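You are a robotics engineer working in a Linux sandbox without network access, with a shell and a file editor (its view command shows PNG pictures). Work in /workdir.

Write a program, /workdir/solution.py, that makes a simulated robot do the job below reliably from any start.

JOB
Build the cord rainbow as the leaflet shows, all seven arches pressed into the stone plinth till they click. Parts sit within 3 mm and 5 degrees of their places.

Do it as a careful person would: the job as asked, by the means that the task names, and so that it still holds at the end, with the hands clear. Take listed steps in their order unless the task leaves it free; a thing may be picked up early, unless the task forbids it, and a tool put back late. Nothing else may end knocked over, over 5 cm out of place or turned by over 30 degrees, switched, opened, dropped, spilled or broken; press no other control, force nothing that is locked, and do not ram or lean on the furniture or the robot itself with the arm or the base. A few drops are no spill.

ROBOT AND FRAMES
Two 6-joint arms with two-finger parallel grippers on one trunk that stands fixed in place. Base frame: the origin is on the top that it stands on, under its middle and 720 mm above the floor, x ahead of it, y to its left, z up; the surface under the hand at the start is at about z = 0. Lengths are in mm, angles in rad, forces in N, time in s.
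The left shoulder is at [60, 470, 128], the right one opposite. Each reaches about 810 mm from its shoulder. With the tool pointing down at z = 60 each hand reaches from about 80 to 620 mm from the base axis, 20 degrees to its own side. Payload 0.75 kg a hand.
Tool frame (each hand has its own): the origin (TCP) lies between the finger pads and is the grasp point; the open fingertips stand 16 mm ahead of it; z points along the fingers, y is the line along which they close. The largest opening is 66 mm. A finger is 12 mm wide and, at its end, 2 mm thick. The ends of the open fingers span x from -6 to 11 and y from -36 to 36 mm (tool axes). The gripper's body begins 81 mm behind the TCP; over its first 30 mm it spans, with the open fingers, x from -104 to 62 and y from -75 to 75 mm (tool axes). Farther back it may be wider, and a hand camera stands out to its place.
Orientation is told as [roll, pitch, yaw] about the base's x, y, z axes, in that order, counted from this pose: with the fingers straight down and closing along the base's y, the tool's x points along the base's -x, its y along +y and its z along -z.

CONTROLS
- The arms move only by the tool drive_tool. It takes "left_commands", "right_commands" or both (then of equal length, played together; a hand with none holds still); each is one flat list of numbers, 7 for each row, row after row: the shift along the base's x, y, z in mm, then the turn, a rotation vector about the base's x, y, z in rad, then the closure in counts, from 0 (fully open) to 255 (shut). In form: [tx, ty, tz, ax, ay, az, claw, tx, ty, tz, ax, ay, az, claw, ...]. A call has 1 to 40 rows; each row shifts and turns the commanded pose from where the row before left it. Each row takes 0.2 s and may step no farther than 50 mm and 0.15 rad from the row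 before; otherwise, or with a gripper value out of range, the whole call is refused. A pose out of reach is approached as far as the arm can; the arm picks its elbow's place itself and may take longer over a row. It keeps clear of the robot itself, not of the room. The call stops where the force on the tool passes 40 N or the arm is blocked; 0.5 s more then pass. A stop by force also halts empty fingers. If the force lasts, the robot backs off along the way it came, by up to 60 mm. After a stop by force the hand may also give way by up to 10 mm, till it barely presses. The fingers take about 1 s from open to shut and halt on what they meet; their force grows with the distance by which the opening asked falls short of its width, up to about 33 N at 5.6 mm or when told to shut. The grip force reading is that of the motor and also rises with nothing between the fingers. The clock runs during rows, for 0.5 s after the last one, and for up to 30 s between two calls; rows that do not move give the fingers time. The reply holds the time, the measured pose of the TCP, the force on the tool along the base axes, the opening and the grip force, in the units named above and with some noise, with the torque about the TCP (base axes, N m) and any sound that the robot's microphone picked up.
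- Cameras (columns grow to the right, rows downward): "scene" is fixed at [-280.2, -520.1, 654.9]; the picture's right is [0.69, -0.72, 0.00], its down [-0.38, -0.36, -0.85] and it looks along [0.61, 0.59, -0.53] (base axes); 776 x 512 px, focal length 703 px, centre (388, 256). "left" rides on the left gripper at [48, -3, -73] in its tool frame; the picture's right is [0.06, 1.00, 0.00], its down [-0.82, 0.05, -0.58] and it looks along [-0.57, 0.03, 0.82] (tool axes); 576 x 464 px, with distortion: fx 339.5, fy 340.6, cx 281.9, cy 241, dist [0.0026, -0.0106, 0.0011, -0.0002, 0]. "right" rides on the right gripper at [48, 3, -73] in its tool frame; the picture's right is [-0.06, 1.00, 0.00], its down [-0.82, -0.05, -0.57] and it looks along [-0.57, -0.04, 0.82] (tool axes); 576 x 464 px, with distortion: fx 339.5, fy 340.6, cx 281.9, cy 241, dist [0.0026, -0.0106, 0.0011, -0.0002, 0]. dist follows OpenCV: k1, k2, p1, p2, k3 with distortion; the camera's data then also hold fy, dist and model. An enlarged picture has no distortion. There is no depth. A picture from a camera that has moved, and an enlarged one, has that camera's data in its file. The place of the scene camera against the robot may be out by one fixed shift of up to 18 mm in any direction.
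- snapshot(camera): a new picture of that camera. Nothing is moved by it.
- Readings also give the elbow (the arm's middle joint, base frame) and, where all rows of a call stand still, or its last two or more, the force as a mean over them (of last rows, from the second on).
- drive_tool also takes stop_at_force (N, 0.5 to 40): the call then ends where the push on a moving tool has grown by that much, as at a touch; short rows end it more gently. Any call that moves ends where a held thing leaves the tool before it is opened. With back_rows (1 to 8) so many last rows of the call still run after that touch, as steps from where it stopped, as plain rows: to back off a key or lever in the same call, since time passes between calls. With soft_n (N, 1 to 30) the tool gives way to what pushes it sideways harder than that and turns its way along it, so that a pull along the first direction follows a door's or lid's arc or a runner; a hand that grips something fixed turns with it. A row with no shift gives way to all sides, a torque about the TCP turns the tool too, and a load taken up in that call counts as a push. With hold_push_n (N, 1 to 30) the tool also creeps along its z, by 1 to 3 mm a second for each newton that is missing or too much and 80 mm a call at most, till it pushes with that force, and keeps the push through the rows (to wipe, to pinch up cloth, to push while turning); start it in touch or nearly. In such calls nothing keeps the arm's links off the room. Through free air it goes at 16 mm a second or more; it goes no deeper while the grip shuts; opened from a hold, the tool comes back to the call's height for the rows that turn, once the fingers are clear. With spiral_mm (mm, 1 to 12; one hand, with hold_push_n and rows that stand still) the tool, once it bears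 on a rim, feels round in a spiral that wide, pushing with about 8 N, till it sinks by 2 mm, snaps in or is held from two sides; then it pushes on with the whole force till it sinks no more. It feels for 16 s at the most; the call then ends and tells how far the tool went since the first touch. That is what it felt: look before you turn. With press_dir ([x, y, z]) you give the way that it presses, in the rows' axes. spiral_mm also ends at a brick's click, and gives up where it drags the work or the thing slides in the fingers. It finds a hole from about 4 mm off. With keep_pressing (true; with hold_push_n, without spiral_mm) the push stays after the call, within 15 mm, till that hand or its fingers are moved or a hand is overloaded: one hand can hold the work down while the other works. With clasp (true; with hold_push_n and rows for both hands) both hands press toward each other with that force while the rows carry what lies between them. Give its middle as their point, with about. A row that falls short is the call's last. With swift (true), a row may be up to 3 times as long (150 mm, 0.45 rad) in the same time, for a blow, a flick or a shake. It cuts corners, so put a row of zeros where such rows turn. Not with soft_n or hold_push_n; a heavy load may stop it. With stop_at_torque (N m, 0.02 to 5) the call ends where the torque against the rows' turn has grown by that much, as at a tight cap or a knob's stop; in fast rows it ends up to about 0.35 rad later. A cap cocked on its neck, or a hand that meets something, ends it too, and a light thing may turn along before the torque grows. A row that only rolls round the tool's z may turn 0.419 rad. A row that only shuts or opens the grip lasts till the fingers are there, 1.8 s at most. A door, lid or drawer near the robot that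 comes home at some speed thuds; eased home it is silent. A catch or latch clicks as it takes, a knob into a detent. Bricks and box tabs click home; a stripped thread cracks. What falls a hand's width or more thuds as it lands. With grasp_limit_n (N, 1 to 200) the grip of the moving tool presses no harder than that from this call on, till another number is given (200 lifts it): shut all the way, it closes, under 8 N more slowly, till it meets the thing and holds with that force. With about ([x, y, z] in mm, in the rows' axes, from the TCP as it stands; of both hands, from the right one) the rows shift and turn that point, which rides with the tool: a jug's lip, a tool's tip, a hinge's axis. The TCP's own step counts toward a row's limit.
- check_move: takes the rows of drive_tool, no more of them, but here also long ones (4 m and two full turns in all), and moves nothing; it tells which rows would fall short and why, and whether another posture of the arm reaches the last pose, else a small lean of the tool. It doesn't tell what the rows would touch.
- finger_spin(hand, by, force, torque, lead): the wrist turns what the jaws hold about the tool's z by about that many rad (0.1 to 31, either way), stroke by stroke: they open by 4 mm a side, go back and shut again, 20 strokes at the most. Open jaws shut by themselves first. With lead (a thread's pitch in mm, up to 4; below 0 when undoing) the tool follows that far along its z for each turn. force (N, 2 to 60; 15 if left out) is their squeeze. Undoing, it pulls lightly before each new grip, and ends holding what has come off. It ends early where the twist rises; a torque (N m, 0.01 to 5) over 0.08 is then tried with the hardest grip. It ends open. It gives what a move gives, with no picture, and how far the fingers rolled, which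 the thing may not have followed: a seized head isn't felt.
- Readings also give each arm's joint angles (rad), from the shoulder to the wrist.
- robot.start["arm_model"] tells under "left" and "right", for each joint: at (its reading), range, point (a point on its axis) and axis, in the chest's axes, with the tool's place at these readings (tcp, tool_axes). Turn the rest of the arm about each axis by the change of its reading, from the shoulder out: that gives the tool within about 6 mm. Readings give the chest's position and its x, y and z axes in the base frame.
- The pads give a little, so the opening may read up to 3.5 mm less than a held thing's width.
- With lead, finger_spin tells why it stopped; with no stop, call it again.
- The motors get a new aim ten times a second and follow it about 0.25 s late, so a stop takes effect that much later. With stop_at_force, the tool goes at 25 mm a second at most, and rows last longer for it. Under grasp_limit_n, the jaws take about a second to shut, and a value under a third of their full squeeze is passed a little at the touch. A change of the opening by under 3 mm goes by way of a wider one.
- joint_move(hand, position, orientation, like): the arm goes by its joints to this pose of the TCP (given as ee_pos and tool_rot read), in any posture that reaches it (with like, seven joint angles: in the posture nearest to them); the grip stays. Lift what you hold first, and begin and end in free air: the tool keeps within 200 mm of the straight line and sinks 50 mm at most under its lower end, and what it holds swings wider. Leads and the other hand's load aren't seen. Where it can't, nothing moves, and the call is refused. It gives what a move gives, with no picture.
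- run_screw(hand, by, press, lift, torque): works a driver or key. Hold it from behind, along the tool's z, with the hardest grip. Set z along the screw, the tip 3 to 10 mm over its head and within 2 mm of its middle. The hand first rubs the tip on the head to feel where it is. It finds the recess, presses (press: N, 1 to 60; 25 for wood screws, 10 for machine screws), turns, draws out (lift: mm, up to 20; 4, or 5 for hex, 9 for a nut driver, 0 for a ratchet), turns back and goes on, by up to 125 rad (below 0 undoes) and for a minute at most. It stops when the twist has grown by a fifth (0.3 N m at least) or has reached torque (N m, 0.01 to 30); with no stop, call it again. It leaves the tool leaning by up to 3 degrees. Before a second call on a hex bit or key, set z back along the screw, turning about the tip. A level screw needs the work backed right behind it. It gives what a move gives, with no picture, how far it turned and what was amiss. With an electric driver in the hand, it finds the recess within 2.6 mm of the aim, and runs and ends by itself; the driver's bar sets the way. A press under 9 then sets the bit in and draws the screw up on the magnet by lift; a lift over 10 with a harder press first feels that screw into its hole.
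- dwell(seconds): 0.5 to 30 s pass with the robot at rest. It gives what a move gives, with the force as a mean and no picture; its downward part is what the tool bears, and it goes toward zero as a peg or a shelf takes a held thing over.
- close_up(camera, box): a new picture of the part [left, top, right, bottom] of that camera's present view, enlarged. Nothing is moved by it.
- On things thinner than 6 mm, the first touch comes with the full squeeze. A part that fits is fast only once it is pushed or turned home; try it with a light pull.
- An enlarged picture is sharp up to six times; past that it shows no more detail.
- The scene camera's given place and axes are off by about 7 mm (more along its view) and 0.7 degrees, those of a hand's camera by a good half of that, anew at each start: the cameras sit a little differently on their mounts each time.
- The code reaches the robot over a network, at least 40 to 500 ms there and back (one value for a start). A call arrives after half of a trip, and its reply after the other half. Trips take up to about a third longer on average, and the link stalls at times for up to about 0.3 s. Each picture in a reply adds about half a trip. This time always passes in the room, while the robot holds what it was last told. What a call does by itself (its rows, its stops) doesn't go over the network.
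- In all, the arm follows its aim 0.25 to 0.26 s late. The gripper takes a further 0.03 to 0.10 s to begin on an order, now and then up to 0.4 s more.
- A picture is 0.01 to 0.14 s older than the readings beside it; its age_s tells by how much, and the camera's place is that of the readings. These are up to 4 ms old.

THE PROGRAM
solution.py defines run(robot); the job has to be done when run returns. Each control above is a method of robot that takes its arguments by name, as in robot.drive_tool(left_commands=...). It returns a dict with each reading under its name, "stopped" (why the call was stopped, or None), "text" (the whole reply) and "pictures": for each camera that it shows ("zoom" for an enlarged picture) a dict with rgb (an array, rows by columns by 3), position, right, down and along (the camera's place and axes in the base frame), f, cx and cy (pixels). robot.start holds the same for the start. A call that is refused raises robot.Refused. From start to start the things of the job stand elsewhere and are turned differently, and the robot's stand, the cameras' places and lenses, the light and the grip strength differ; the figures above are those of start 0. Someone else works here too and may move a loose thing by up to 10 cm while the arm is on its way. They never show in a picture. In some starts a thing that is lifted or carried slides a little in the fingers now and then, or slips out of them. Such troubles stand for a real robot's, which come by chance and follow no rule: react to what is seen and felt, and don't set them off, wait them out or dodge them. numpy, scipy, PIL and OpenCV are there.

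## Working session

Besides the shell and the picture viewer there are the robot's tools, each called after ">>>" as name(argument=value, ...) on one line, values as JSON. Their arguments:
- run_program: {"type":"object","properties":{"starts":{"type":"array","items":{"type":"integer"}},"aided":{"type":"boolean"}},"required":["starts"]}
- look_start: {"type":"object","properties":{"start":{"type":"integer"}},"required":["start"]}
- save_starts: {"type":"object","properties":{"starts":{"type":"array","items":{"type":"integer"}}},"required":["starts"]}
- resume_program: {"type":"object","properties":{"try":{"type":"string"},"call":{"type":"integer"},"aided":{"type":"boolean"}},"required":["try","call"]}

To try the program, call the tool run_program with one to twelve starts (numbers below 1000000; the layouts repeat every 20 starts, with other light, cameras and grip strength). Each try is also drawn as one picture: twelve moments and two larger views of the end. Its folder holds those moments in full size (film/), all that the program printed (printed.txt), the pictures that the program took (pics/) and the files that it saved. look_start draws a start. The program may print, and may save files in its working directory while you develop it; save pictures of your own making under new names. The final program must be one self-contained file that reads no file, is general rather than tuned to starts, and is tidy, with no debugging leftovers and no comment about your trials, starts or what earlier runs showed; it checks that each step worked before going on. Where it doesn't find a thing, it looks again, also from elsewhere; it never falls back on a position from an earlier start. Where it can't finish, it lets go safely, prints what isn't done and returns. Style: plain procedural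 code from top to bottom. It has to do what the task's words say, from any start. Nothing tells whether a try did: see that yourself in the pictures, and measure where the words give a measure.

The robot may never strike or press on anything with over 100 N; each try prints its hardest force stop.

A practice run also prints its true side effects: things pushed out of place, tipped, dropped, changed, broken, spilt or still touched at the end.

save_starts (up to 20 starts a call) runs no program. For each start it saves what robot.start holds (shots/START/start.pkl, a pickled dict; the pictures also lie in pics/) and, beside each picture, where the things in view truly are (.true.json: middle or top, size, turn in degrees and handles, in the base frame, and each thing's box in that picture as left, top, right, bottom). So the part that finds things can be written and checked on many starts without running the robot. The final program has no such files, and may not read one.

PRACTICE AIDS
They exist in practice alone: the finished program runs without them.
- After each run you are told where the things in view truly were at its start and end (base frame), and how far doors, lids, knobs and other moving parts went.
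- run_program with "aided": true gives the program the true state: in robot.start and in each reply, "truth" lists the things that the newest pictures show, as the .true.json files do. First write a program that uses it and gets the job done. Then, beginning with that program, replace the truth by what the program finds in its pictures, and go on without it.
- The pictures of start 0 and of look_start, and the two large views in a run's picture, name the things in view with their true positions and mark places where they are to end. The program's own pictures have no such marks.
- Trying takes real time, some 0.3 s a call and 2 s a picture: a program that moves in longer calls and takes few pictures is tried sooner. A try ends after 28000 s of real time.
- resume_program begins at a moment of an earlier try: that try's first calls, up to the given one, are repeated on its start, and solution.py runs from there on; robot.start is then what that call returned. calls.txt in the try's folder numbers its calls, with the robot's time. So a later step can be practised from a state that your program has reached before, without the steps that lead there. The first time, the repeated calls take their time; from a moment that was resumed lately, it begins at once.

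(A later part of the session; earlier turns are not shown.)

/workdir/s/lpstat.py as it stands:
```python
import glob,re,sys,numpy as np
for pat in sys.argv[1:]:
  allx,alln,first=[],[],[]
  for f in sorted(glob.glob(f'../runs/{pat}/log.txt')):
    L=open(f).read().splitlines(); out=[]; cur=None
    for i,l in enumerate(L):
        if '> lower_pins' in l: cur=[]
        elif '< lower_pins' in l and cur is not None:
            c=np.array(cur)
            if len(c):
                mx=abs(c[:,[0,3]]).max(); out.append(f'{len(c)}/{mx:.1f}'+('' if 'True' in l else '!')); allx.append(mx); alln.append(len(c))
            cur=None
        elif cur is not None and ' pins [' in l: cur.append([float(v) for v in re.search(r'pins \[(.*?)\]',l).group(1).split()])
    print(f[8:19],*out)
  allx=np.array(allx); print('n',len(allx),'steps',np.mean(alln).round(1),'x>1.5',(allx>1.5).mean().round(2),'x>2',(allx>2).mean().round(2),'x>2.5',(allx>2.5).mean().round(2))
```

>>> run_program(starts=[100,101,102,103,104,105,106,107,108,109,110,111], aided=true)

```text
start 100: the program ran to its end; ended at 480 s after 265 calls; force stops 0; side effects: none; picture: runs/024_start100/film.png
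truly, at the start (base frame, mm): stone plinth middle [223.0, -3.0, 17.0], turned -168.0 degrees; purple cord arch middle [242.0, 185.0, 43.0], turned 20.0 degrees; blue cord arch middle [327.0, -243.0, 50.0], turned 39.0 degrees; teal cord arch middle [257.0, 143.0, 57.0], turned 20.0 degrees; green cord arch middle [300.0, -209.0, 64.0], turned 39.0 degrees; yellow cord arch middle [212.0, 267.0, 71.0], turned 20.0 degrees; orange cord arch middle [272.0, -175.0, 78.0], turned 39.0 degrees; red cord arch middle [227.0, 226.0, 85.0], turned 20.0 degrees; arch rack middle [300.0, -209.0, 11.0], turned -51.0 degrees; small fringe tier middle [360.0, -450.0, 18.0], turned -159.0 degrees; arch rack middle [235.0, 205.0, 11.0], turned -70.0 degrees; spacer bead middle [270.0, -515.0, 8.0], turned 90.0 degrees; rainbow leaflet middle [573.0, 145.0, 133.0], turned -93.0 degrees; tree leaflet middle [579.0, -490.0, 133.0], turned -90.0 degrees; large fringe tier middle [390.0, -580.0, 22.0], turned 127.0 degrees; spacer bead middle [270.0, -600.0, 8.0], turned 90.0 degrees
truly, at the end (base frame, mm): stone plinth middle [223.0, -3.0, 17.0], turned -168.0 degrees; purple cord arch middle [223.0, -3.0, 55.0], turned -168.0 degrees; blue cord arch middle [223.0, -3.0, 62.0], turned 12.0 degrees; teal cord arch middle [223.0, -3.0, 69.0], turned 12.0 degrees; green cord arch middle [223.0, -3.0, 76.0], turned 12.0 degrees; yellow cord arch middle [223.0, -3.0, 83.0], turned 12.0 degrees; orange cord arch middle [223.0, -3.0, 90.0], turned 12.0 degrees; red cord arch middle [223.0, -3.0, 97.0], turned 12.0 degrees; spacer bead middle [210.0, -480.0, 8.0], turned 90.0 degrees; spacer bead middle [270.0, -515.0, 8.0], turned 90.0 degrees; small fringe tier middle [360.0, -450.0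, 18.0], turned -159.0 degrees; spacer bead middle [205.0, -560.0, 8.0], turned 90.0 degrees; spacer bead middle [270.0, -600.0, 8.0], turned 90.0 degrees; large fringe tier middle [390.0, -580.0, 22.0], turned 127.0 degrees; arch rack middle [234.0, 206.0, 11.0], turned -70.0 degrees; arch rack middle [300.0, -209.0, 11.0], turned -51.0 degrees
END t=480 calls=265 cpu=28 seated=7 clicks=7

start 101: the program ran to its end; ended at 485 s after 270 calls; force stops 0; side effects: none; picture: runs/024_start101/film.png
truly, at the start (base frame, mm): stone plinth middle [225.0, 35.0, 17.0], turned 9.0 degrees; purple cord arch middle [269.0, 312.0, 43.0], turned 23.0 degrees; blue cord arch middle [317.0, -254.0, 50.0], turned 16.0 degrees; teal cord arch middle [286.0, 271.0, 57.0], turned 23.0 degrees; green cord arch middle [305.0, -212.0, 64.0], turned 16.0 degrees; yellow cord arch middle [234.0, 393.0, 71.0], turned 23.0 degrees; orange cord arch middle [292.0, -169.0, 78.0], turned 16.0 degrees; red cord arch middle [251.0, 352.0, 85.0], turned 23.0 degrees; rainbow leaflet middle [557.0, 44.0, 133.0], turned -89.0 degrees; arch rack middle [305.0, -212.0, 11.0], turned -74.0 degrees; small fringe tier middle [360.0, -450.0, 18.0], turned -159.0 degrees; spacer bead middle [210.0, -480.0, 8.0], turned 90.0 degrees; arch rack middle [260.0, 332.0, 11.0], turned -67.0 degrees; spacer bead middle [270.0, -515.0, 8.0], turned 90.0 degrees; tree leaflet middle [579.0, -490.0, 133.0], turned -90.0 degrees; spacer bead middle [205.0, -560.0, 8.0], turned 90.0 degrees
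truly, at the end (base frame, mm): stone plinth middle [226.0, 35.0, 17.0], turned 9.0 degrees; purple cord arch middle [226.0, 35.0, 55.0], turned 8.0 degrees; blue cord arch middle [226.0, 35.0, 62.0], turned 9.0 degrees; teal cord arch middle [226.0, 35.0, 69.0], turned 9.0 degrees; green cord arch middle [226.0, 35.0, 76.0], turned 9.0 degrees; yellow cord arch middle [226.0, 35.0, 83.0], turned 9.0 degrees; orange cord arch middle [226.0, 35.0, 90.0], turned 9.0 degrees; red cord arch middle [226.0, 35.0, 97.0], turned 9.0 degrees; spacer bead middle [210.0, -480.0, 8.0], turned 90.0 degrees; spacer bead middle [270.0, -515.0, 8.0], turned 90.0 degrees; small fringe tier middle [360.0, -450.0, 18.0], turned -159.0 degrees; arch rack middle [259.0, 332.0, 11.0], turned -67.0 degrees; spacer bead middle [205.0, -560.0, 8.0], turned 90.0 degrees; spacer bead middle [270.0, -600.0, 8.0], turned 90.0 degrees; large fringe tier middle [390.0, -580.0, 22.0], turned 127.0 degrees; arch rack middle [305.0, -212.0, 11.0], turned -74.0 degrees
END t=485 calls=270 cpu=30 seated=7 clicks=7

start 102: the program ran to its end; ended at 527 s after 281 calls; force stops 0; side effects: none; picture: runs/024_start102/film.png
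truly, at the start (base frame, mm): stone plinth middle [226.0, 29.0, 17.0], turned -36.0 degrees; purple cord arch middle [268.0, 269.0, 43.0], turned 23.0 degrees; blue cord arch middle [304.0, -325.0, 50.0], turned -29.0 degrees; teal cord arch middle [285.0, 229.0, 57.0], turned 23.0 degrees; green cord arch middle [326.0, -286.0, 64.0], turned -29.0 degrees; yellow cord arch middle [233.0, 350.0, 71.0], turned 23.0 degrees; orange cord arch middle [347.0, -248.0, 78.0], turned -29.0 degrees; red cord arch middle [250.0, 310.0, 85.0], turned 23.0 degrees; small fringe tier middle [410.0, -500.0, 18.0], turned -159.0 degrees; spacer bead middle [260.0, -530.0, 8.0], turned 90.0 degrees; arch rack middle [326.0, -286.0, 11.0], turned -119.0 degrees; spacer bead middle [320.0, -565.0, 8.0], turned 90.0 degrees; spacer bead middle [255.0, -610.0, 8.0], turned 90.0 degrees; arch rack middle [259.0, 290.0, 11.0], turned -67.0 degrees; spacer bead middle [320.0, -650.0, 8.0], turned 90.0 degrees; large fringe tier middle [440.0, -630.0, 22.0], turned 127.0 degrees
truly, at the end (base frame, mm): stone plinth middle [226.0, 30.0, 17.0], turned -36.0 degrees; purple cord arch middle [226.0, 30.0, 55.0], turned -37.0 degrees; blue cord arch middle [226.0, 30.0, 62.0], turned 143.0 degrees; teal cord arch middle [226.0, 30.0, 69.0], turned -37.0 degrees; green cord arch middle [226.0, 30.0, 76.0], turned -37.0 degrees; yellow cord arch middle [226.0, 30.0, 83.0], turned -37.0 degrees; orange cord arch middle [226.0, 30.0, 90.0], turned -37.0 degrees; red cord arch middle [226.0, 30.0, 97.0], turned -36.0 degrees; spacer bead middle [260.0, -530.0, 8.0], turned 90.0 degrees; arch rack middle [259.0, 290.0, 11.0], turned -67.0 degrees; spacer bead middle [320.0, -565.0, 8.0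], turned 90.0 degrees; arch rack middle [325.0, -287.0, 11.0], turned -119.0 degrees; small fringe tier middle [410.0, -500.0, 18.0], turned -159.0 degrees; spacer bead middle [255.0, -610.0, 8.0], turned 90.0 degrees; spacer bead middle [320.0, -650.0, 8.0], turned 90.0 degrees; large fringe tier middle [440.0, -630.0, 22.0], turned 127.0 degrees
END t=527 calls=281 cpu=29 seated=7 clicks=7

start 103: the program ran to its end; ended at 491 s after 265 calls; force stops 0; side effects: none; picture: runs/024_start103/film.png
truly, at the start (base frame, mm): stone plinth middle [233.0, 10.0, 17.0], turned 105.0 degrees; purple cord arch middle [286.0, 262.0, 43.0], turned -23.0 degrees; blue cord arch middle [235.0, -280.0, 50.0], turned 14.0 degrees; teal cord arch middle [268.0, 222.0, 57.0], turned -23.0 degrees; green cord arch middle [224.0, -238.0, 64.0], turned 14.0 degrees; yellow cord arch middle [320.0, 343.0, 71.0], turned -23.0 degrees; orange cord arch middle [213.0, -195.0, 78.0], turned 14.0 degrees; red cord arch middle [303.0, 302.0, 85.0], turned -23.0 degrees; arch rack middle [294.0, 282.0, 11.0], turned -113.0 degrees; small fringe tier middle [360.0, -500.0, 18.0], turned -159.0 degrees; spacer bead middle [270.0, -565.0, 8.0], turned 90.0 degrees; spacer bead middle [210.0, -530.0, 8.0], turned 90.0 degrees; tree leaflet middle [579.0, -540.0, 133.0], turned -90.0 degrees; large fringe tier middle [390.0, -630.0, 22.0], turned 127.0 degrees; spacer bead middle [205.0, -610.0, 8.0], turned 90.0 degrees; spacer bead middle [270.0, -650.0, 8.0], turned 90.0 degrees
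truly, at the end (base frame, mm): stone plinth middle [233.0, 10.0, 17.0], turned 105.0 degrees; purple cord arch middle [233.0, 10.0, 55.0], turned -75.0 degrees; blue cord arch middle [233.0, 10.0, 62.0], turned 104.0 degrees; teal cord arch middle [233.0, 10.0, 69.0], turned -76.0 degrees; green cord arch middle [233.0, 10.0, 76.0], turned 105.0 degrees; yellow cord arch middle [233.0, 10.0, 83.0], turned -75.0 degrees; orange cord arch middle [233.0, 10.0, 90.0], turned 105.0 degrees; red cord arch middle [233.0, 10.0, 97.0], turned -75.0 degrees; spacer bead middle [210.0, -530.0, 8.0], turned 90.0 degrees; small fringe tier middle [360.0, -500.0, 18.0], turned -159.0 degrees; spacer bead middle [270.0, -565.0, 8.0], turned 90.0 degrees; arch rack middle [294.0, 282.0, 11.0], turned -113.0 degrees; arch rack middle [224.0, -238.0, 11.0], turned -76.0 degrees; spacer bead middle [205.0, -610.0, 8.0], turned 90.0 degrees; spacer bead middle [270.0, -650.0, 8.0], turned 90.0 degrees; large fringe tier middle [390.0, -630.0, 22.0], turned 127.0 degrees
END t=491 calls=265 cpu=28 seated=7 clicks=7

start 104: the program ran to its end; ended at 629 s after 317 calls; force stops 0; side effects: none; picture: runs/024_start104/film.png
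truly, at the start (base frame, mm): stone plinth middle [324.0, 58.0, 17.0], turned -169.0 degrees; purple cord arch middle [341.0, 227.0, 43.0], turned 5.0 degrees; blue cord arch middle [310.0, -165.0, 50.0], turned 3.0 degrees; teal cord arch middle [345.0, 183.0, 57.0], turned 5.0 degrees; green cord arch middle [308.0, -121.0, 64.0], turned 3.0 degrees; yellow cord arch middle [334.0, 315.0, 71.0], turned 5.0 degrees; orange cord arch middle [306.0, -77.0, 78.0], turned 3.0 degrees; red cord arch middle [337.0, 271.0, 85.0], turned 5.0 degrees; arch rack middle [308.0, -121.0, 11.0], turned -87.0 degrees; arch rack middle [339.0, 249.0, 11.0], turned -85.0 degrees; rainbow leaflet middle [585.0, 57.0, 133.0], turned -91.0 degrees; small fringe tier middle [410.0, -450.0, 18.0], turned -159.0 degrees; spacer bead middle [260.0, -480.0, 8.0], turned 90.0 degrees
truly, at the end (base frame, mm): stone plinth middle [324.0, 58.0, 17.0], turned -169.0 degrees; purple cord arch middle [324.0, 58.0, 55.0], turned 11.0 degrees; blue cord arch middle [324.0, 58.0, 62.0], turned 11.0 degrees; teal cord arch middle [324.0, 58.0, 69.0], turned 11.0 degrees; green cord arch middle [324.0, 58.0, 76.0], turned 11.0 degrees; yellow cord arch middle [324.0, 58.0, 83.0], turned 11.0 degrees; orange cord arch middle [324.0, 58.0, 90.0], turned 11.0 degrees; red cord arch middle [324.0, 58.0, 97.0], turned 11.0 degrees; spacer bead middle [260.0, -480.0, 8.0], turned 90.0 degrees; spacer bead middle [320.0, -515.0, 8.0], turned 90.0 degrees; spacer bead middle [255.0, -560.0, 8.0], turned 90.0 degrees; small fringe tier middle [410.0, -450.0, 18.0], turned -159.0 degrees; spacer bead middle [320.0, -600.0, 8.0], turned 90.0 degrees; arch rack middle [339.0, 249.0, 11.0], turned -85.0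 degrees; large fringe tier middle [440.0, -580.0, 22.0], turned 127.0 degrees; tree stand middle [325.0, -750.0, 23.0], turned -90.0 degrees
END t=629 calls=317 cpu=31 seated=7 clicks=7

start 105: the program ran to its end; ended at 575 s after 262 calls; force stops 0; side effects: none; picture: runs/024_start105/film.png
truly, at the start (base frame, mm): stone plinth middle [199.0, -7.0, 17.0], turned -57.0 degrees; purple cord arch middle [162.0, 223.0, 43.0], turned 5.0 degrees; blue cord arch middle [224.0, -302.0, 50.0], turned -25.0 degrees; teal cord arch middle [166.0, 179.0, 57.0], turned 5.0 degrees; green cord arch middle [243.0, -262.0, 64.0], turned -25.0 degrees; yellow cord arch middle [155.0, 311.0, 71.0], turned 5.0 degrees; orange cord arch middle [261.0, -222.0, 78.0], turned -25.0 degrees; red cord arch middle [158.0, 267.0, 85.0], turned 5.0 degrees; tree leaflet middle [529.0, -540.0, 133.0], turned -90.0 degrees; small fringe tier middle [310.0, -500.0, 18.0], turned -159.0 degrees; arch rack middle [243.0, -262.0, 11.0], turned -115.0 degrees; spacer bead middle [220.0, -565.0, 8.0], turned 90.0 degrees; large fringe tier middle [340.0, -630.0, 22.0], turned 127.0 degrees; spacer bead middle [160.0, -530.0, 8.0], turned 90.0 degrees; spacer bead middle [220.0, -650.0, 8.0], turned 90.0 degrees; spacer bead middle [155.0, -610.0, 8.0], turned 90.0 degrees
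truly, at the end (base frame, mm): stone plinth middle [199.0, -7.0, 17.0], turned -57.0 degrees; purple cord arch middle [199.0, -7.0, 55.0], turned -57.0 degrees; blue cord arch middle [199.0, -7.0, 62.0], turned 123.0 degrees; teal cord arch middle [199.0, -7.0, 69.0], turned -57.0 degrees; green cord arch middle [199.0, -7.0, 76.0], turned 123.0 degrees; yellow cord arch middle [199.0, -7.0, 83.0], turned -57.0 degrees; orange cord arch middle [199.0, -7.0, 90.0], turned 123.0 degrees; red cord arch middle [199.0, -7.0, 97.0], turned -57.0 degrees; small fringe tier middle [310.0, -500.0, 18.0], turned -159.0 degrees; spacer bead middle [160.0, -530.0, 8.0], turned 90.0 degrees; spacer bead middle [220.0, -565.0, 8.0], turned 90.0 degrees; arch rack middle [243.0, -262.0, 11.0], turned -115.0 degrees; spacer bead middle [155.0, -610.0, 8.0], turned 90.0 degrees; arch rack middle [160.0, 245.0, 11.0], turned -85.0 degrees; tree leaflet middle [529.0, -540.0, 133.0], turned -90.0 degrees; large fringe tier middle [340.0, -630.0, 22.0], turned 127.0 degrees
END t=574 calls=262 cpu=27 seated=7 clicks=7

start 106: the program ran to its end; ended at 655 s after 323 calls; force stops 0; side effects: none; picture: runs/024_start106/film.png
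truly, at the start (base frame, mm): stone plinth middle [190.0, 89.0, 17.0], turned 167.0 degrees; purple cord arch middle [325.0, 334.0, 43.0], turned 30.0 degrees; blue cord arch middle [359.0, -186.0, 50.0], turned 4.0 degrees; teal cord arch middle [347.0, 296.0, 57.0], turned 30.0 degrees; green cord arch middle [356.0, -142.0, 64.0], turned 4.0 degrees; yellow cord arch middle [282.0, 411.0, 71.0], turned 30.0 degrees; orange cord arch middle [353.0, -98.0, 78.0], turned 4.0 degrees; red cord arch middle [304.0, 373.0, 85.0], turned 30.0 degrees; arch rack middle [356.0, -142.0, 11.0], turned -86.0 degrees; small fringe tier middle [360.0, -400.0, 18.0], turned -159.0 degrees; tree leaflet middle [579.0, -440.0, 133.0], turned -90.0 degrees; rainbow leaflet middle [584.0, 100.0, 133.0], turned -90.0 degrees; large fringe tier middle [390.0, -530.0, 22.0], turned 127.0 degrees; arch rack middle [314.0, 353.0, 11.0], turned -60.0 degrees
truly, at the end (base frame, mm): stone plinth middle [190.0, 89.0, 17.0], turned 167.0 degrees; purple cord arch middle [190.0, 89.0, 55.0], turned -13.0 degrees; blue cord arch middle [190.0, 89.0, 62.0], turned -13.0 degrees; teal cord arch middle [190.0, 89.0, 69.0], turned -13.0 degrees; green cord arch middle [190.0, 89.0, 76.0], turned -13.0 degrees; yellow cord arch middle [190.0, 89.0, 83.0], turned -13.0 degrees; orange cord arch middle [190.0, 89.0, 90.0], turned -13.0 degrees; red cord arch middle [190.0, 89.0, 97.0], turned -13.0 degrees; spacer bead middle [210.0, -430.0, 8.0], turned 90.0 degrees; spacer bead middle [270.0, -465.0, 8.0], turned 90.0 degrees; arch rack middle [314.0, 354.0, 11.0], turned -60.0 degrees; spacer bead middle [205.0, -510.0, 8.0], turned 90.0 degrees; small fringe tier middle [360.0, -400.0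, 18.0], turned -159.0 degrees; spacer bead middle [270.0, -550.0, 8.0], turned 90.0 degrees; large fringe tier middle [390.0, -530.0, 22.0], turned 127.0 degrees; tree leaflet middle [579.0, -440.0, 133.0], turned -90.0 degrees
115s T: the purple arch slipped out.
END t=655 calls=323 cpu=38 seated=7 clicks=7

start 107: the program ran to its end; ended at 528 s after 279 calls; force stops 0; side effects: none; picture: runs/024_start107/film.png
truly, at the start (base frame, mm): stone plinth middle [218.0, 67.0, 17.0], turned 148.0 degrees; purple cord arch middle [242.0, 261.0, 43.0], turned 1.0 degrees; blue cord arch middle [336.0, -218.0, 50.0], turned 8.0 degrees; teal cord arch middle [242.0, 217.0, 57.0], turned 1.0 degrees; green cord arch middle [330.0, -174.0, 64.0], turned 8.0 degrees; yellow cord arch middle [240.0, 349.0, 71.0], turned 1.0 degrees; orange cord arch middle [324.0, -131.0, 78.0], turned 8.0 degrees; red cord arch middle [241.0, 305.0, 85.0], turned 1.0 degrees; arch rack middle [330.0, -174.0, 11.0], turned -82.0 degrees; small fringe tier middle [360.0, -450.0, 18.0], turned -159.0 degrees; rainbow leaflet middle [571.0, 79.0, 133.0], turned -88.0 degrees; arch rack middle [241.0, 283.0, 11.0], turned -89.0 degrees; tree leaflet middle [579.0, -490.0, 133.0], turned -90.0 degrees; large fringe tier middle [390.0, -580.0, 22.0], turned 127.0 degrees
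truly, at the end (base frame, mm): stone plinth middle [218.0, 67.0, 17.0], turned 148.0 degrees; purple cord arch middle [218.0, 67.0, 55.0], turned -32.0 degrees; blue cord arch middle [218.0, 67.0, 62.0], turned -32.0 degrees; teal cord arch middle [218.0, 67.0, 69.0], turned -32.0 degrees; green cord arch middle [218.0, 67.0, 76.0], turned -32.0 degrees; yellow cord arch middle [218.0, 67.0, 83.0], turned -32.0 degrees; orange cord arch middle [218.0, 67.0, 90.0], turned 148.0 degrees; red cord arch middle [218.0, 67.0, 97.0], turned -32.0 degrees; spacer bead middle [210.0, -480.0, 8.0], turned 90.0 degrees; small fringe tier middle [360.0, -450.0, 18.0], turned -159.0 degrees; spacer bead middle [270.0, -515.0, 8.0], turned 90.0 degrees; spacer bead middle [205.0, -560.0, 8.0], turned 90.0 degrees; arch rack middle [241.0, 283.0, 11.0], turned -89.0 degrees; spacer bead middle [270.0, -600.0, 8.0], turned 90.0 degrees; large fringe tier middle [390.0, -580.0, 22.0], turned 127.0 degrees; tree leaflet middle [579.0, -490.0, 133.0], turned -90.0 degrees
END t=528 calls=279 cpu=29 seated=7 clicks=7

start 108: the program ran to its end; ended at 681 s after 366 calls; force stops 0; side effects: none; picture: runs/024_start108/film.png
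truly, at the start (base frame, mm): stone plinth middle [264.0, 157.0, 17.0], turned -150.0 degrees; purple cord arch middle [340.0, 400.0, 43.0], turned 13.0 degrees; blue cord arch middle [366.0, -112.0, 50.0], turned 29.0 degrees; teal cord arch middle [349.0, 357.0, 57.0], turned 13.0 degrees; green cord arch middle [345.0, -73.0, 64.0], turned 29.0 degrees; yellow cord arch middle [321.0, 486.0, 71.0], turned 13.0 degrees; orange cord arch middle [323.0, -35.0, 78.0], turned 29.0 degrees; red cord arch middle [330.0, 443.0, 85.0], turned 13.0 degrees; arch rack middle [345.0, -73.0, 11.0], turned -61.0 degrees; small fringe tier middle [410.0, -350.0, 18.0], turned -159.0 degrees; arch rack middle [335.0, 421.0, 11.0], turned -77.0 degrees; rainbow leaflet middle [629.0, 110.0, 133.0], turned -90.0 degrees; tree leaflet middle [629.0, -390.0, 133.0], turned -90.0 degrees
truly, at the end (base frame, mm): stone plinth middle [264.0, 157.0, 17.0], turned -150.0 degrees; purple cord arch middle [264.0, 157.0, 55.0], turned 30.0 degrees; blue cord arch middle [264.0, 157.0, 62.0], turned 30.0 degrees; teal cord arch middle [264.0, 157.0, 69.0], turned 30.0 degrees; green cord arch middle [264.0, 157.0, 76.0], turned 30.0 degrees; yellow cord arch middle [264.0, 157.0, 83.0], turned 30.0 degrees; orange cord arch middle [264.0, 157.0, 90.0], turned 30.0 degrees; red cord arch middle [264.0, 157.0, 97.0], turned 30.0 degrees; spacer bead middle [255.0, -460.0, 8.0], turned 90.0 degrees; spacer bead middle [260.0, -380.0, 8.0], turned 90.0 degrees; arch rack middle [335.0, 421.0, 11.0], turned -77.0 degrees; spacer bead middle [320.0, -415.0, 8.0], turned 90.0 degrees; spacer bead middle [320.0, -500.0, 8.0], turned 90.0 degrees; small fringe tier middle [410.0, -350.0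, 18.0], turned -159.0 degrees; large fringe tier middle [440.0, -480.0, 22.0], turned 127.0 degrees; tree stand middle [325.0, -650.0, 23.0], turned -90.0 degrees
249s T: the teal arch slipped out.
END t=681 calls=366 cpu=37 seated=7 clicks=7

start 109: the program ran to its end; ended at 583 s after 282 calls; force stops 0; side effects: none; picture: runs/024_start109/film.png
truly, at the start (base frame, mm): stone plinth middle [269.0, 106.0, 17.0], turned -142.0 degrees; purple cord arch middle [371.0, 354.0, 43.0], turned 17.0 degrees; blue cord arch middle [290.0, -146.0, 50.0], turned 0.0 degrees; teal cord arch middle [384.0, 312.0, 57.0], turned 17.0 degrees; green cord arch middle [290.0, -102.0, 64.0], turned 0.0 degrees; yellow cord arch middle [344.0, 438.0, 71.0], turned 17.0 degrees; orange cord arch middle [290.0, -58.0, 78.0], turned 0.0 degrees; red cord arch middle [358.0, 396.0, 85.0], turned 17.0 degrees; arch rack middle [290.0, -102.0, 11.0], turned -90.0 degrees; rainbow leaflet middle [625.0, 96.0, 133.0], turned -92.0 degrees; arch rack middle [364.0, 375.0, 11.0], turned -73.0 degrees; small fringe tier middle [410.0, -400.0, 18.0], turned -159.0 degrees; spacer bead middle [260.0, -430.0, 8.0], turned 90.0 degrees; spacer bead middle [320.0, -465.0, 8.0], turned 90.0 degrees; spacer bead middle [255.0, -510.0, 8.0], turned 90.0 degrees; tree leaflet middle [629.0, -440.0, 133.0], turned -90.0 degrees
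truly, at the end (base frame, mm): stone plinth middle [269.0, 106.0, 17.0], turned -142.0 degrees; purple cord arch middle [269.0, 106.0, 55.0], turned -143.0 degrees; blue cord arch middle [269.0, 106.0, 62.0], turned 38.0 degrees; teal cord arch middle [269.0, 106.0, 69.0], turned -142.0 degrees; green cord arch middle [269.0, 106.0, 76.0], turned 38.0 degrees; yellow cord arch middle [269.0, 106.0, 83.0], turned -142.0 degrees; orange cord arch middle [269.0, 106.0, 90.0], turned 38.0 degrees; red cord arch middle [269.0, 106.0, 97.0], turned -142.0 degrees; spacer bead middle [260.0, -430.0, 8.0], turned 90.0 degrees; spacer bead middle [320.0, -465.0, 8.0], turned 90.0 degrees; spacer bead middle [255.0, -510.0, 8.0], turned 90.0 degrees; arch rack middle [364.0, 375.0, 11.0], turned -73.0 degrees; spacer bead middle [320.0, -550.0, 8.0], turned 90.0 degrees; small fringe tier middle [410.0, -400.0, 18.0], turned -159.0 degrees; large fringe tier middle [440.0, -530.0, 22.0], turned 127.0 degrees; tree stand middle [325.0, -700.0, 23.0], turned -90.0 degrees
END t=583 calls=282 cpu=28 seated=7 clicks=7

start 110: the program ran to its end; ended at 567 s after 260 calls; force stops 0; side effects: none; picture: runs/024_start110/film.png
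truly, at the start (base frame, mm): stone plinth middle [328.0, 199.0, 17.0], turned 8.0 degrees; purple cord arch middle [368.0, 462.0, 43.0], turned -18.0 degrees; blue cord arch middle [248.0, -102.0, 50.0], turned -12.0 degrees; teal cord arch middle [354.0, 420.0, 57.0], turned -18.0 degrees; green cord arch middle [257.0, -59.0, 64.0], turned -12.0 degrees; yellow cord arch middle [395.0, 546.0, 71.0], turned -18.0 degrees; orange cord arch middle [266.0, -16.0, 78.0], turned -12.0 degrees; red cord arch middle [382.0, 504.0, 85.0], turned -18.0 degrees; arch rack middle [257.0, -59.0, 11.0], turned -102.0 degrees; small fringe tier middle [410.0, -300.0, 18.0], turned -159.0 degrees; rainbow leaflet middle [634.0, 200.0, 133.0], turned -90.0 degrees; spacer bead middle [260.0, -330.0, 8.0], turned 90.0 degrees; spacer bead middle [320.0, -365.0, 8.0], turned 90.0 degrees; arch rack middle [375.0, 483.0, 11.0], turned -108.0 degrees; tree leaflet middle [629.0, -340.0, 133.0], turned -90.0 degrees; spacer bead middle [255.0, -410.0, 8.0], turned 90.0 degrees
truly, at the end (base frame, mm): stone plinth middle [328.0, 199.0, 17.0], turned 8.0 degrees; purple cord arch middle [328.0, 199.0, 55.0], turned 7.0 degrees; blue cord arch middle [328.0, 199.0, 62.0], turned 7.0 degrees; teal cord arch middle [328.0, 199.0, 69.0], turned 7.0 degrees; green cord arch middle [328.0, 199.0, 76.0], turned 8.0 degrees; yellow cord arch middle [328.0, 199.0, 83.0], turned 8.0 degrees; orange cord arch middle [328.0, 199.0, 90.0], turned 8.0 degrees; red cord arch middle [328.0, 199.0, 97.0], turned 8.0 degrees; spacer bead middle [255.0, -410.0, 8.0], turned 90.0 degrees; spacer bead middle [320.0, -450.0, 8.0], turned 90.0 degrees; spacer bead middle [320.0, -365.0, 8.0], turned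 90.0 degrees; spacer bead middle [260.0, -330.0, 8.0], turned 90.0 degrees; arch rack middle [374.0, 483.0, 11.0], turned -108.0 degrees; tree stand middle [325.0, -600.0, 23.0], turned -90.0 degrees; large fringe tier middle [440.0, -430.0, 22.0], turned 127.0 degrees; small fringe tier middle [410.0, -300.0, 18.0], turned -159.0 degrees
END t=567 calls=260 cpu=27 seated=7 clicks=7

start 111: the program ran to its end; ended at 537 s after 277 calls; force stops 0; side effects: none; picture: runs/024_start111/film.png
truly, at the start (base frame, mm): stone plinth middle [216.0, 252.0, 17.0], turned -15.0 degrees; purple cord arch middle [322.0, 472.0, 43.0], turned -4.0 degrees; blue cord arch middle [291.0, -96.0, 50.0], turned 3.0 degrees; teal cord arch middle [320.0, 428.0, 57.0], turned -4.0 degrees; green cord arch middle [288.0, -52.0, 64.0], turned 3.0 degrees; yellow cord arch middle [328.0, 560.0, 71.0], turned -4.0 degrees; orange cord arch middle [286.0, -8.0, 78.0], turned 3.0 degrees; red cord arch middle [325.0, 516.0, 85.0], turned -4.0 degrees; rainbow leaflet middle [604.0, 231.0, 133.0], turned -91.0 degrees; arch rack middle [288.0, -52.0, 11.0], turned -87.0 degrees; arch rack middle [324.0, 494.0, 11.0], turned -94.0 degrees; small fringe tier middle [410.0, -300.0, 18.0], turned -159.0 degrees; spacer bead middle [260.0, -330.0, 8.0], turned 90.0 degrees; spacer bead middle [320.0, -365.0, 8.0], turned 90.0 degrees
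truly, at the end (base frame, mm): stone plinth middle [216.0, 251.0, 17.0], turned -15.0 degrees; purple cord arch middle [216.0, 251.0, 55.0], turned -15.0 degrees; blue cord arch middle [216.0, 251.0, 62.0], turned 166.0 degrees; teal cord arch middle [216.0, 251.0, 69.0], turned -15.0 degrees; green cord arch middle [216.0, 251.0, 76.0], turned 165.0 degrees; yellow cord arch middle [216.0, 251.0, 83.0], turned -15.0 degrees; orange cord arch middle [216.0, 251.0, 90.0], turned -15.0 degrees; red cord arch middle [216.0, 251.0, 97.0], turned -15.0 degrees; spacer bead middle [255.0, -410.0, 8.0], turned 90.0 degrees; spacer bead middle [320.0, -450.0, 8.0], turned 90.0 degrees; arch rack middle [324.0, 494.0, 11.0], turned -94.0 degrees; spacer bead middle [320.0, -365.0, 8.0], turned 90.0 degrees; spacer bead middle [260.0, -330.0, 8.0], turned 90.0 degrees; tree stand middle [325.0, -600.0, 23.0], turned -90.0 degrees; large fringe tier middle [440.0, -430.0, 22.0], turned 127.0 degrees; small fringe tier middle [410.0, -300.0, 18.0], turned -159.0 degrees
END t=537 calls=277 cpu=30 seated=7 clicks=7
```

```bash
cd /workdir/runs; cat > ../s/summ.sh <<'E'
#!/bin/bash
cd /workdir/runs
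for d in $1; do echo "== $d: $(grep -E "TEXT|PRINT|TRUTH CHANGE|BAD|STOPPED|> hand_over|> find_plinth" $d/log.txt | sed -e 's/^ *[0-9.]* #//' -e 's/TEXT heard: //' -e 's/track \(.\) *\(holes\)* BAD \(\[[^]]*\]\).*/BAD\1\3/' -e 's/Going on after a trouble//' -e 's/TRUTH CHANGE \([a-z]* [a-z0-9.]*\).*->/TC \1/' | tr -s ' ' | tr '\n' ';' | cut -c1-${2:-500})"; done
E
chmod +x ../s/summ.sh; ../s/summ.sh '024*'; cd ../s; python3 lpstat.py '024*'
```

```text
== 024_start100: 3 > find_plinth;59 snap;90 snap;123 snap;153 snap;187 snap;222 snap;260 snap;
== 024_start101: 3 > find_plinth;59 snap;90 snap;121 snap;159 snap;193 snap;228 snap;265 snap;
== 024_start102: 3 > find_plinth;54 TC purple cord [268. 269. 43. 23. 2.];73 snap;105 snap;135 snap;165 snap;201 snap;239 snap;276 snap;
== 024_start103: 3 > find_plinth;58 snap;88 snap;121 snap;162 snap;196 snap;228 snap;260 snap;
== 024_start104: 3 > find_plinth;59 snap;89 snap;123 snap;199 snap;200 pop;207 snap;242 snap;258 TC orange cord [307. -78. 80. 3. 0.];283 snap;312 snap;
== 024_start105: 3 > find_plinth;61 snap;92 snap;124 snap;157 snap;188 snap;221 snap;257 snap;
== 024_start106: 3 > find_plinth;50 TEXT stopped in row 7 (left hand): the held thing left the tool; the commanded pose is now the measured one;50 STOPPED stopped in row 7 (left hand): the held thing left the tool; the commanded pose is now the measured one {'left': ([332.5, 338.1, 144.2], [3.1, -2.6, 6.3]), 'right': ([243.1, -430.0, 334.9], [0.7, -0.6, 2.4])};52 PRINT : the purple arch slipped out.;53 TC red cord [302. 376. 85. 30. 3.];54 TC red cord [304. 373. 85. 30. 0.];70 TC purple cord [341. 306. 28. 30. 9
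== 024_start107: 3 > find_plinth;64 snap;99 snap;134 snap;166 snap;199 snap;216 TC arch rack124.0 [ 329. -176. 11. -83. 0.];239 snap;274 snap;
== 024_start108: 3 > find_plinth;60 snap;76 TC blue cord [ 366. -111. 51. 31. 1.];77 TC green cord [342. -73. 64. 32. 0.];77 TC orange cord [319. -35. 78. 32. 0.];77 TC arch rack124.0 [342. -73. 11. -58. 0.];120 snap;139 TEXT stopped in row 7 (left hand): the held thing left the tool; the commanded pose is now the measured one;139 STOPPED stopped in row 7 (left hand): the held thing left the tool; the commanded pose is now the measured one {'left': ([341.2, 285.4, 185.2], [4.5, -4.2, 4.7]), 'right': ([324.6, -14
== 024_start109: 3 > find_plinth;18 BADr['plinth'];18 > find_plinth;59 snap;93 snap;123 snap;159 snap;189 snap;221 snap;277 snap;
== 024_start110: 3 > find_plinth;65 snap;97 snap;130 snap;161 snap;191 snap;221 snap;255 snap;
== 024_start111: 3 > find_plinth;60 snap;98 snap;129 snap;161 snap;196 snap;236 snap;272 snap;
024_start10 7/0.7 4/1.1 6/0.6 4/0.4 6/1.5 6/0.7 9/1.1
024_start10 3/0.4 4/0.3 4/1.4 11/1.4 6/1.4 5/0.6 9/2.1
024_start10 4/0.9 5/0.9 3/0.3 3/1.4 9/1.7 10/1.7 8/1.1
024_start10 2/0.6 3/0.4 4/1.0 12/2.0 3/0.2 6/0.5 4/0.9
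024_start10 7/1.3 4/0.7 4/0.4 7/1.1! 11/1.6 7/1.4 8/1.3 12/1.4 2/0.1
024_start10 3/0.6 3/0.5 4/0.7 7/1.4 3/0.4 5/0.7 7/1.2
024_start10 3/0.4 2/0.8 8/1.4 4/1.1 5/1.5 4/0.9 5/0.9
024_start10 5/1.5 5/1.1 6/1.2 3/1.6 6/1.4 10/2.2 6/1.1
024_start10 2/0.1 7/1.7! 3/2.0! 5/2.0 6/1.0 7/2.2 4/0.5 7/1.7 6/1.1
024_start10 5/1.0 4/0.3 3/1.9 6/1.8 3/0.5 6/1.2 10/1.9! 8/1.1
024_start11 3/1.0 4/0.6 4/0.6 5/0.7 4/1.3 4/0.6 5/0.7
024_start11 4/0.4 3/1.0 3/0.8 4/1.8 7/1.1 6/1.0 9/1.8
n 89 steps 5.4 x>1.5 0.19 x>2 0.03 x>2.5 0.0
```

View /workdir/runs/024_start108/film.png

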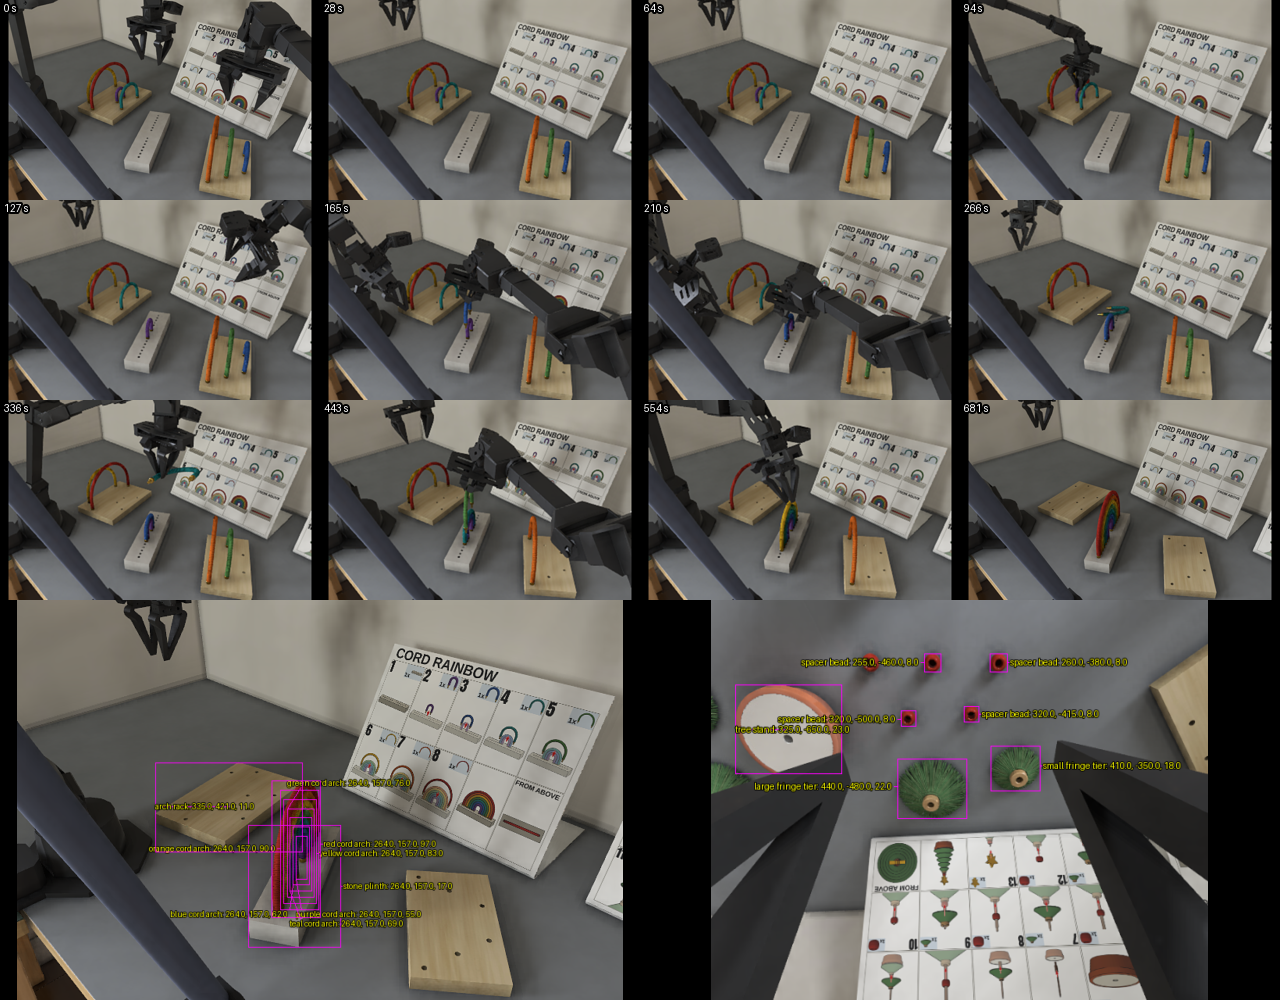

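```bash
cd /workdir/runs; show(){ awk -v a=$2 -v b=$3 '{n=substr($2,2)+0} n>=a && n<=b' $1/log.txt | grep -v -E "^ *[0-9.]+ #[0-9]+ [<>] (plan_grasp|check_held|way_out)" | cut -c8-170 | tr -s ' '; }; echo 104; show 024_start104 153 208
```

```text
104
#153 track l ok plinth:122/122/122 2:23/23/23 arch:52/52/52 legs 3/3,6/6 sur2 dtips [-0.2 -0. 0.2 -0.2 0.3 -0.2] held [1.5 0. 7.9] [ 0.2 -0.1 2.3]
#153 > lower_pins right 3
#154 straight r 3.2 err [-0.1 -0.2 -4. ] 0.3deg pins [-0.4 -0.6 4. -0.4 -0.8 3.8] F [-4.3, -12.4, -3.0] w 11.0
#155 straight r 1.9 err [0.3 0.5 0.1] 0.2deg pins [0.6 0.8 1.9 0.6 0.8 2.2] F [9.6, 24.3, 3.8] w 11.0
#156 straight r 0.6 err [-0. -0.8 0.4] 0.4deg pins [-0. -1.7 2.3 -0. -0.9 2.6] F [0.5, 1.2, -8.3] w 11.0
#157 straight r 1.0 err [ 0.1 -0.8 1.4] 0.1deg pins [-0. -0.7 3.3 -0. -0.9 3.5] F [-6.1, -17.2, -4.7] w 10.8
#158 straight r 1.7 err [ 0.1 -0.5 1.6] 0.2deg pins [ 0. -0.1 3.5 0. -0.5 3.8] F [-6.7, -15.8, -4.1] w 10.8
#159 straight r 1.7 err [-0.1 0.3 -0.8] 0.2deg pins [-0.1 -0.1 1.3 -0.1 0.1 1.2] F [-7.7, -20.7, -4.6] w 10.8
#160 straight r 4.3 err [0.5 1.1 4.3] 0.3deg pins [1.1 1.3 1. 1.1 1.1 1.6] F [8.0, 21.6, 3.8] w 10.8
#160 < lower_pins False
#161 straight r 8.8 err [0. 2. 4.3] 0.3deg pins [ 0.5 2.5 14.2 0.5 2.5 14.4] F [-2.5, -6.4, -8.0] w 10.8
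#162 track l ok plinth:122/122/122 2:24/24/24 arch:52/52/52 legs 3/3,6/6 sur4 dtips [-0.1 -0.6 0.5 -0.1 -0.2 0.2] held [ 1.2 -0.2 7.6] [0.2 0. 2.4]
#163 go l [195.9 332.4 305.5] err [ 1.2 0.4 -0.4] 0.1deg w 65.7
#164 track l ok plinth:130/130/130 2:35/35/37 arch:58/58/58 legs 6/6,6/6 sur2 dtips [0.3 0.4 0.4 0.3 0.7 0.4] held [0.8 0.1 7.5] [0.3 0. 2.6]
#165 track r ok near arch:11/12/12 sur0 dtips [ 0. -0. -0. 0. -0. -0.] held [ 0.8 -0. 7.5] [0.3 0. 2.6]
#166 straight r 2.5 err [ 0.3 -0.2 -0.8] 0.2deg pins [-0.1 -0.4 18.7 -0.1 -0. 18.5] F [-0.9, -4.3, -7.6] w 10.8
#167 straight r 10.6 err [0.1 0.5 0.1] 0.3deg pins [0.5 0.8 7.9 0.5 0.9 8.3] F [2.2, 4.0, 5.4] w 10.8
#168 track l ok plinth:129/129/129 2:34/34/37 arch:57/57/57 legs 6/6,4/4 sur2 dtips [ 0.1 0.3 -0.1 0.1 0.2 -0.1] held [0.8 0. 7.7] [0.4 0. 2.5]
#168 > lower_pins right 3
#169 straight r 3.1 err [-0. 0. -3.6] 0.5deg pins [ 0. -0.8 1.4 0. -1. 1.5] F [-3.0, -10.4, -1.6] w 10.8
#170 straight r 0.0 err [-0.3 -0.1 -0.4] 0.3deg pins [-0.7 -0.5 1.1 -0.7 -0.5 0.8] F [5.7, 15.3, -1.3] w 10.8
#171 straight r 0.3 err [-0.3 -0.2 0.4] 0.3deg pins [-0.7 -0.6 1.5 -0.7 -0.8 1.2] F [4.9, 14.4, -0.9] w 10.8
#172 straight r 0.4 err [-0.1 -0.1 0.9] 0.4deg pins [-0.4 0.6 2.4 -0.4 0.8 2.2] F [8.5, 25.5, 4.2] w 10.8
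#173 straight r 0.3 err [ 0.3 -0.9 -0.4] 0.3deg pins [ 0.6 -1.3 1.3 0.6 -1. 1.9] F [-5.3, -15.8, -5.7] w 10.8
#174 straight r 1.0 err [-0.9 -0.6 -0.6] 0.3deg pins [-1.6 -0.5 1.3 -1.6 -0.5 0.7] F [-7.4, -21.0, -5.7] w 10.8
#175 straight r 1.1 err [ 0.3 1. -0. ] 0.1deg pins [0.6 1.1 0.9 0.6 1. 1.1] F [-1.2, -5.5, 1.0] w 10.8
#176 straight r 1.0 err [0.3 0.9 0.2] 0.4deg pins [0.7 0.6 1. 0.7 1.3 1.4] F [7.2, 20.3, 2.1] w 10.8
#177 straight r 0.9 err [-0.1 -0.1 0.4] 0.2deg pins [-0. 0.2 1.5 -0. -0.1 1.7] F [8.1, 19.9, 0.3] w 10.8
#178 straight r 4.6 err [-0.3 0.7 0.9] 0.0deg pins [-0.1 0.7 -2.1 -0.1 0.7 -2.1] F [-0.4, 0.1, 5.7] w 10.8
#179 straight r 3.0 err [-0.1 0.3 1.2] 0.2deg pins [-0.2 0.2 -3.7 -0.2 0.6 -3.9] F [7.2, 19.9, 3.1] w 10.8
#179 < lower_pins True
#179 > press right 4
#180 straight r 14.2 err [0.5 0.9 4.4] 0.2deg pins [ 0.8 1. -13.6 0.8 1.3 -13.5] F [1.4, 11.0, 14.4] w 10.8
#181 straight r 8.6 err [0.6 1.3 8.4] 0.7deg pins [ 1.6 1.5 -14.2 1.6 1.4 -13. ] F [2.6, 11.7, 16.6] w 10.9
#182 straight r 13.5 err [ 0.7 1.4 13.4] 1.6deg pins [ 2.4 2.8 -14.5 2.3 2.8 -12.4] F [-0.8, 0.5, 12.8] w 10.8
#183 straight r 18.5 err [ 0.9 1.7 18.4] 1.8deg pins [ 2.5 3.4 -14.6 2.5 3.4 -12.3] F [0.7, 6.9, 21.4] w 10.9
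#184 track l ok plinth:112/112/112 2:0/0/0 arch:50/50/50 legs 6/6,0/0 sur19 dtips [-2.1 -0. 0.6 -2.1 0.1 -0.7] held [1.6 0.3 7.3] [0.2 0.6 2.5]
#185 straight r 23.6 err [ 0.8 -0.6 -0.7] 0.5deg pins [-0.1 -0.6 9.7 -0.1 -1.4 9. ] F [-6.7, -18.1, -5.1] w 10.8
#186 track l ok plinth:129/129/129 2:37/37/38 arch:51/51/51 legs 5/5,4/4 sur2 dtips [ 0. -0.2 0.1 0. -0.4 -0.1] held [1.4 0.3 7.3] [0. 0.7 2.4]
#187 go l [447.3 285.1 339.1] err [ 0.9 0.2 -1. ] 0.4deg w 65.7
#188 track l ok plinth:120/120/121 2:31/31/31 arch:49/49/49 legs 1/1,6/6 sur7 dtips [ 0.8 -2.1 -0.4 0.8 -1.4 -0.1] held [1.1 0. 7.7] [-0.8 0.5 2.7]
#189 track r ok near arch:8/8/8 sur0 dtips [-0. -0. 0. -0. -0. -0.] held [1.1 0. 7.7] [-0.8 0.5 2.7]
#190 straight r 2.6 err [0.6 1. 1.8] 0.3deg pins [0.6 1.2 9.8 0.6 1.6 9.8] F [8.3, 22.7, 3.2] w 10.8
#191 track l ok plinth:119/119/120 2:27/27/27 arch:50/50/50 legs 2/2,6/6 sur3 dtips [ 0.3 -0.7 0.2 0.3 -0.7 0.3] held [ 0.7 -0.2 7.5] [-1. 0.5 2.7]
#191 > lower_pins right 3
#192 straight r 3.2 err [-0.1 -0.1 1.2] 0.2deg pins [-0. -0.5 8.2 -0. -0.3 8.4] F [9.7, 23.4, 4.3] w 10.8
#193 straight r 3.0 err [ 0.7 -0.5 -0. ] 0.3deg pins [ 0.8 -0.4 5.1 0.8 -1.1 5.5] F [8.1, 22.4, 3.5] w 10.8
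#194 straight r 3.1 err [ 0.8 0.5 -0.2] 0.3deg pins [1.4 0.4 1.8 1.4 0.4 2.4] F [2.3, 5.4, 5.2] w 10.8
#195 straight r 1.0 err [ 0.2 -0.4 -1.8] 0.4deg pins [-0.4 -1.1 0.5 -0.4 -0.8 -0. ] F [5.7, 14.3, -1.5] w 10.8
#196 straight r 0.5 err [-0. -0.6 0.2] 0.1deg pins [-0.2 -0.4 0.4 -0.2 -0.5 0.4] F [9.2, 21.4, 2.4] w 10.8
#197 straight r 3.5 err [-0. -0.2 1.4] 0.2deg pins [ 0.1 -0.5 -1.7 0.1 -0.1 -1.5] F [1.0, 2.0, 4.7] w 10.8
#198 straight r 3.4 err [ 0.2 -0.5 1.6] 0.3deg pins [ 0.2 -1. -3.5 0.2 -0.3 -3.2] F [1.7, 6.0, 6.8] w 10.8
#198 < lower_pins True
#198 > press right 4
#199 TEXT heard: snap
#199 straight r 14.6 err [ 0.1 -0.4 3.5] 0.4deg pins [ 0.6 -0.7 -14.8 0.6 -0.2 -14.2] F [3.4, 8.6, 9.9] w 10.8
#199 > let_go right
#200 TEXT heard: pop
#200 open r 38.0 -> 37.7 0.0 shifted [-0.3 -0.3 0.1]
#200 > back_off right
#201 straight r 35.0 err [1.2 0. 1.1] 0.2deg F [9.3, 21.5, 2.5] w 37.7
#201 > height_over_seat left 3
#202 track l ok plinth:105/105/106 arch:47/47/47 legs 0/0,6/6 sur2 dtips [-0.1 0.2 0.1 -0.1 1. 0.3]
#202 < height_over_seat 0.3342534605640566
#202 > press_home
#203 go r [ 250.1 -433.2 331.4] err [ 0.1 -0.8 1.4] 0.4deg w 37.7
#204 open l 38.0 -> 38.0 0.0 shifted [ 0.1 -0. 0.1]
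#205 go l [321.1 63.7 175.3] err [ 0.8 -0.4 1. ] 0.6deg w 38.0
#206 straight l 41.0 err [-0. 0.2 -0.4] 0.2deg F [1.2, -4.5, 6.5] w 38.0
#207 TEXT heard: snap
#207 open l 10.0 -> 11.5 6.3 shifted [ 0. -0. 0.3]
#207 > press left 4
#208 straight l 2.3 err [-0.1 -0.2 1.3] 0.3deg F [5.9, -7.8, 16.1] w 11.4
```

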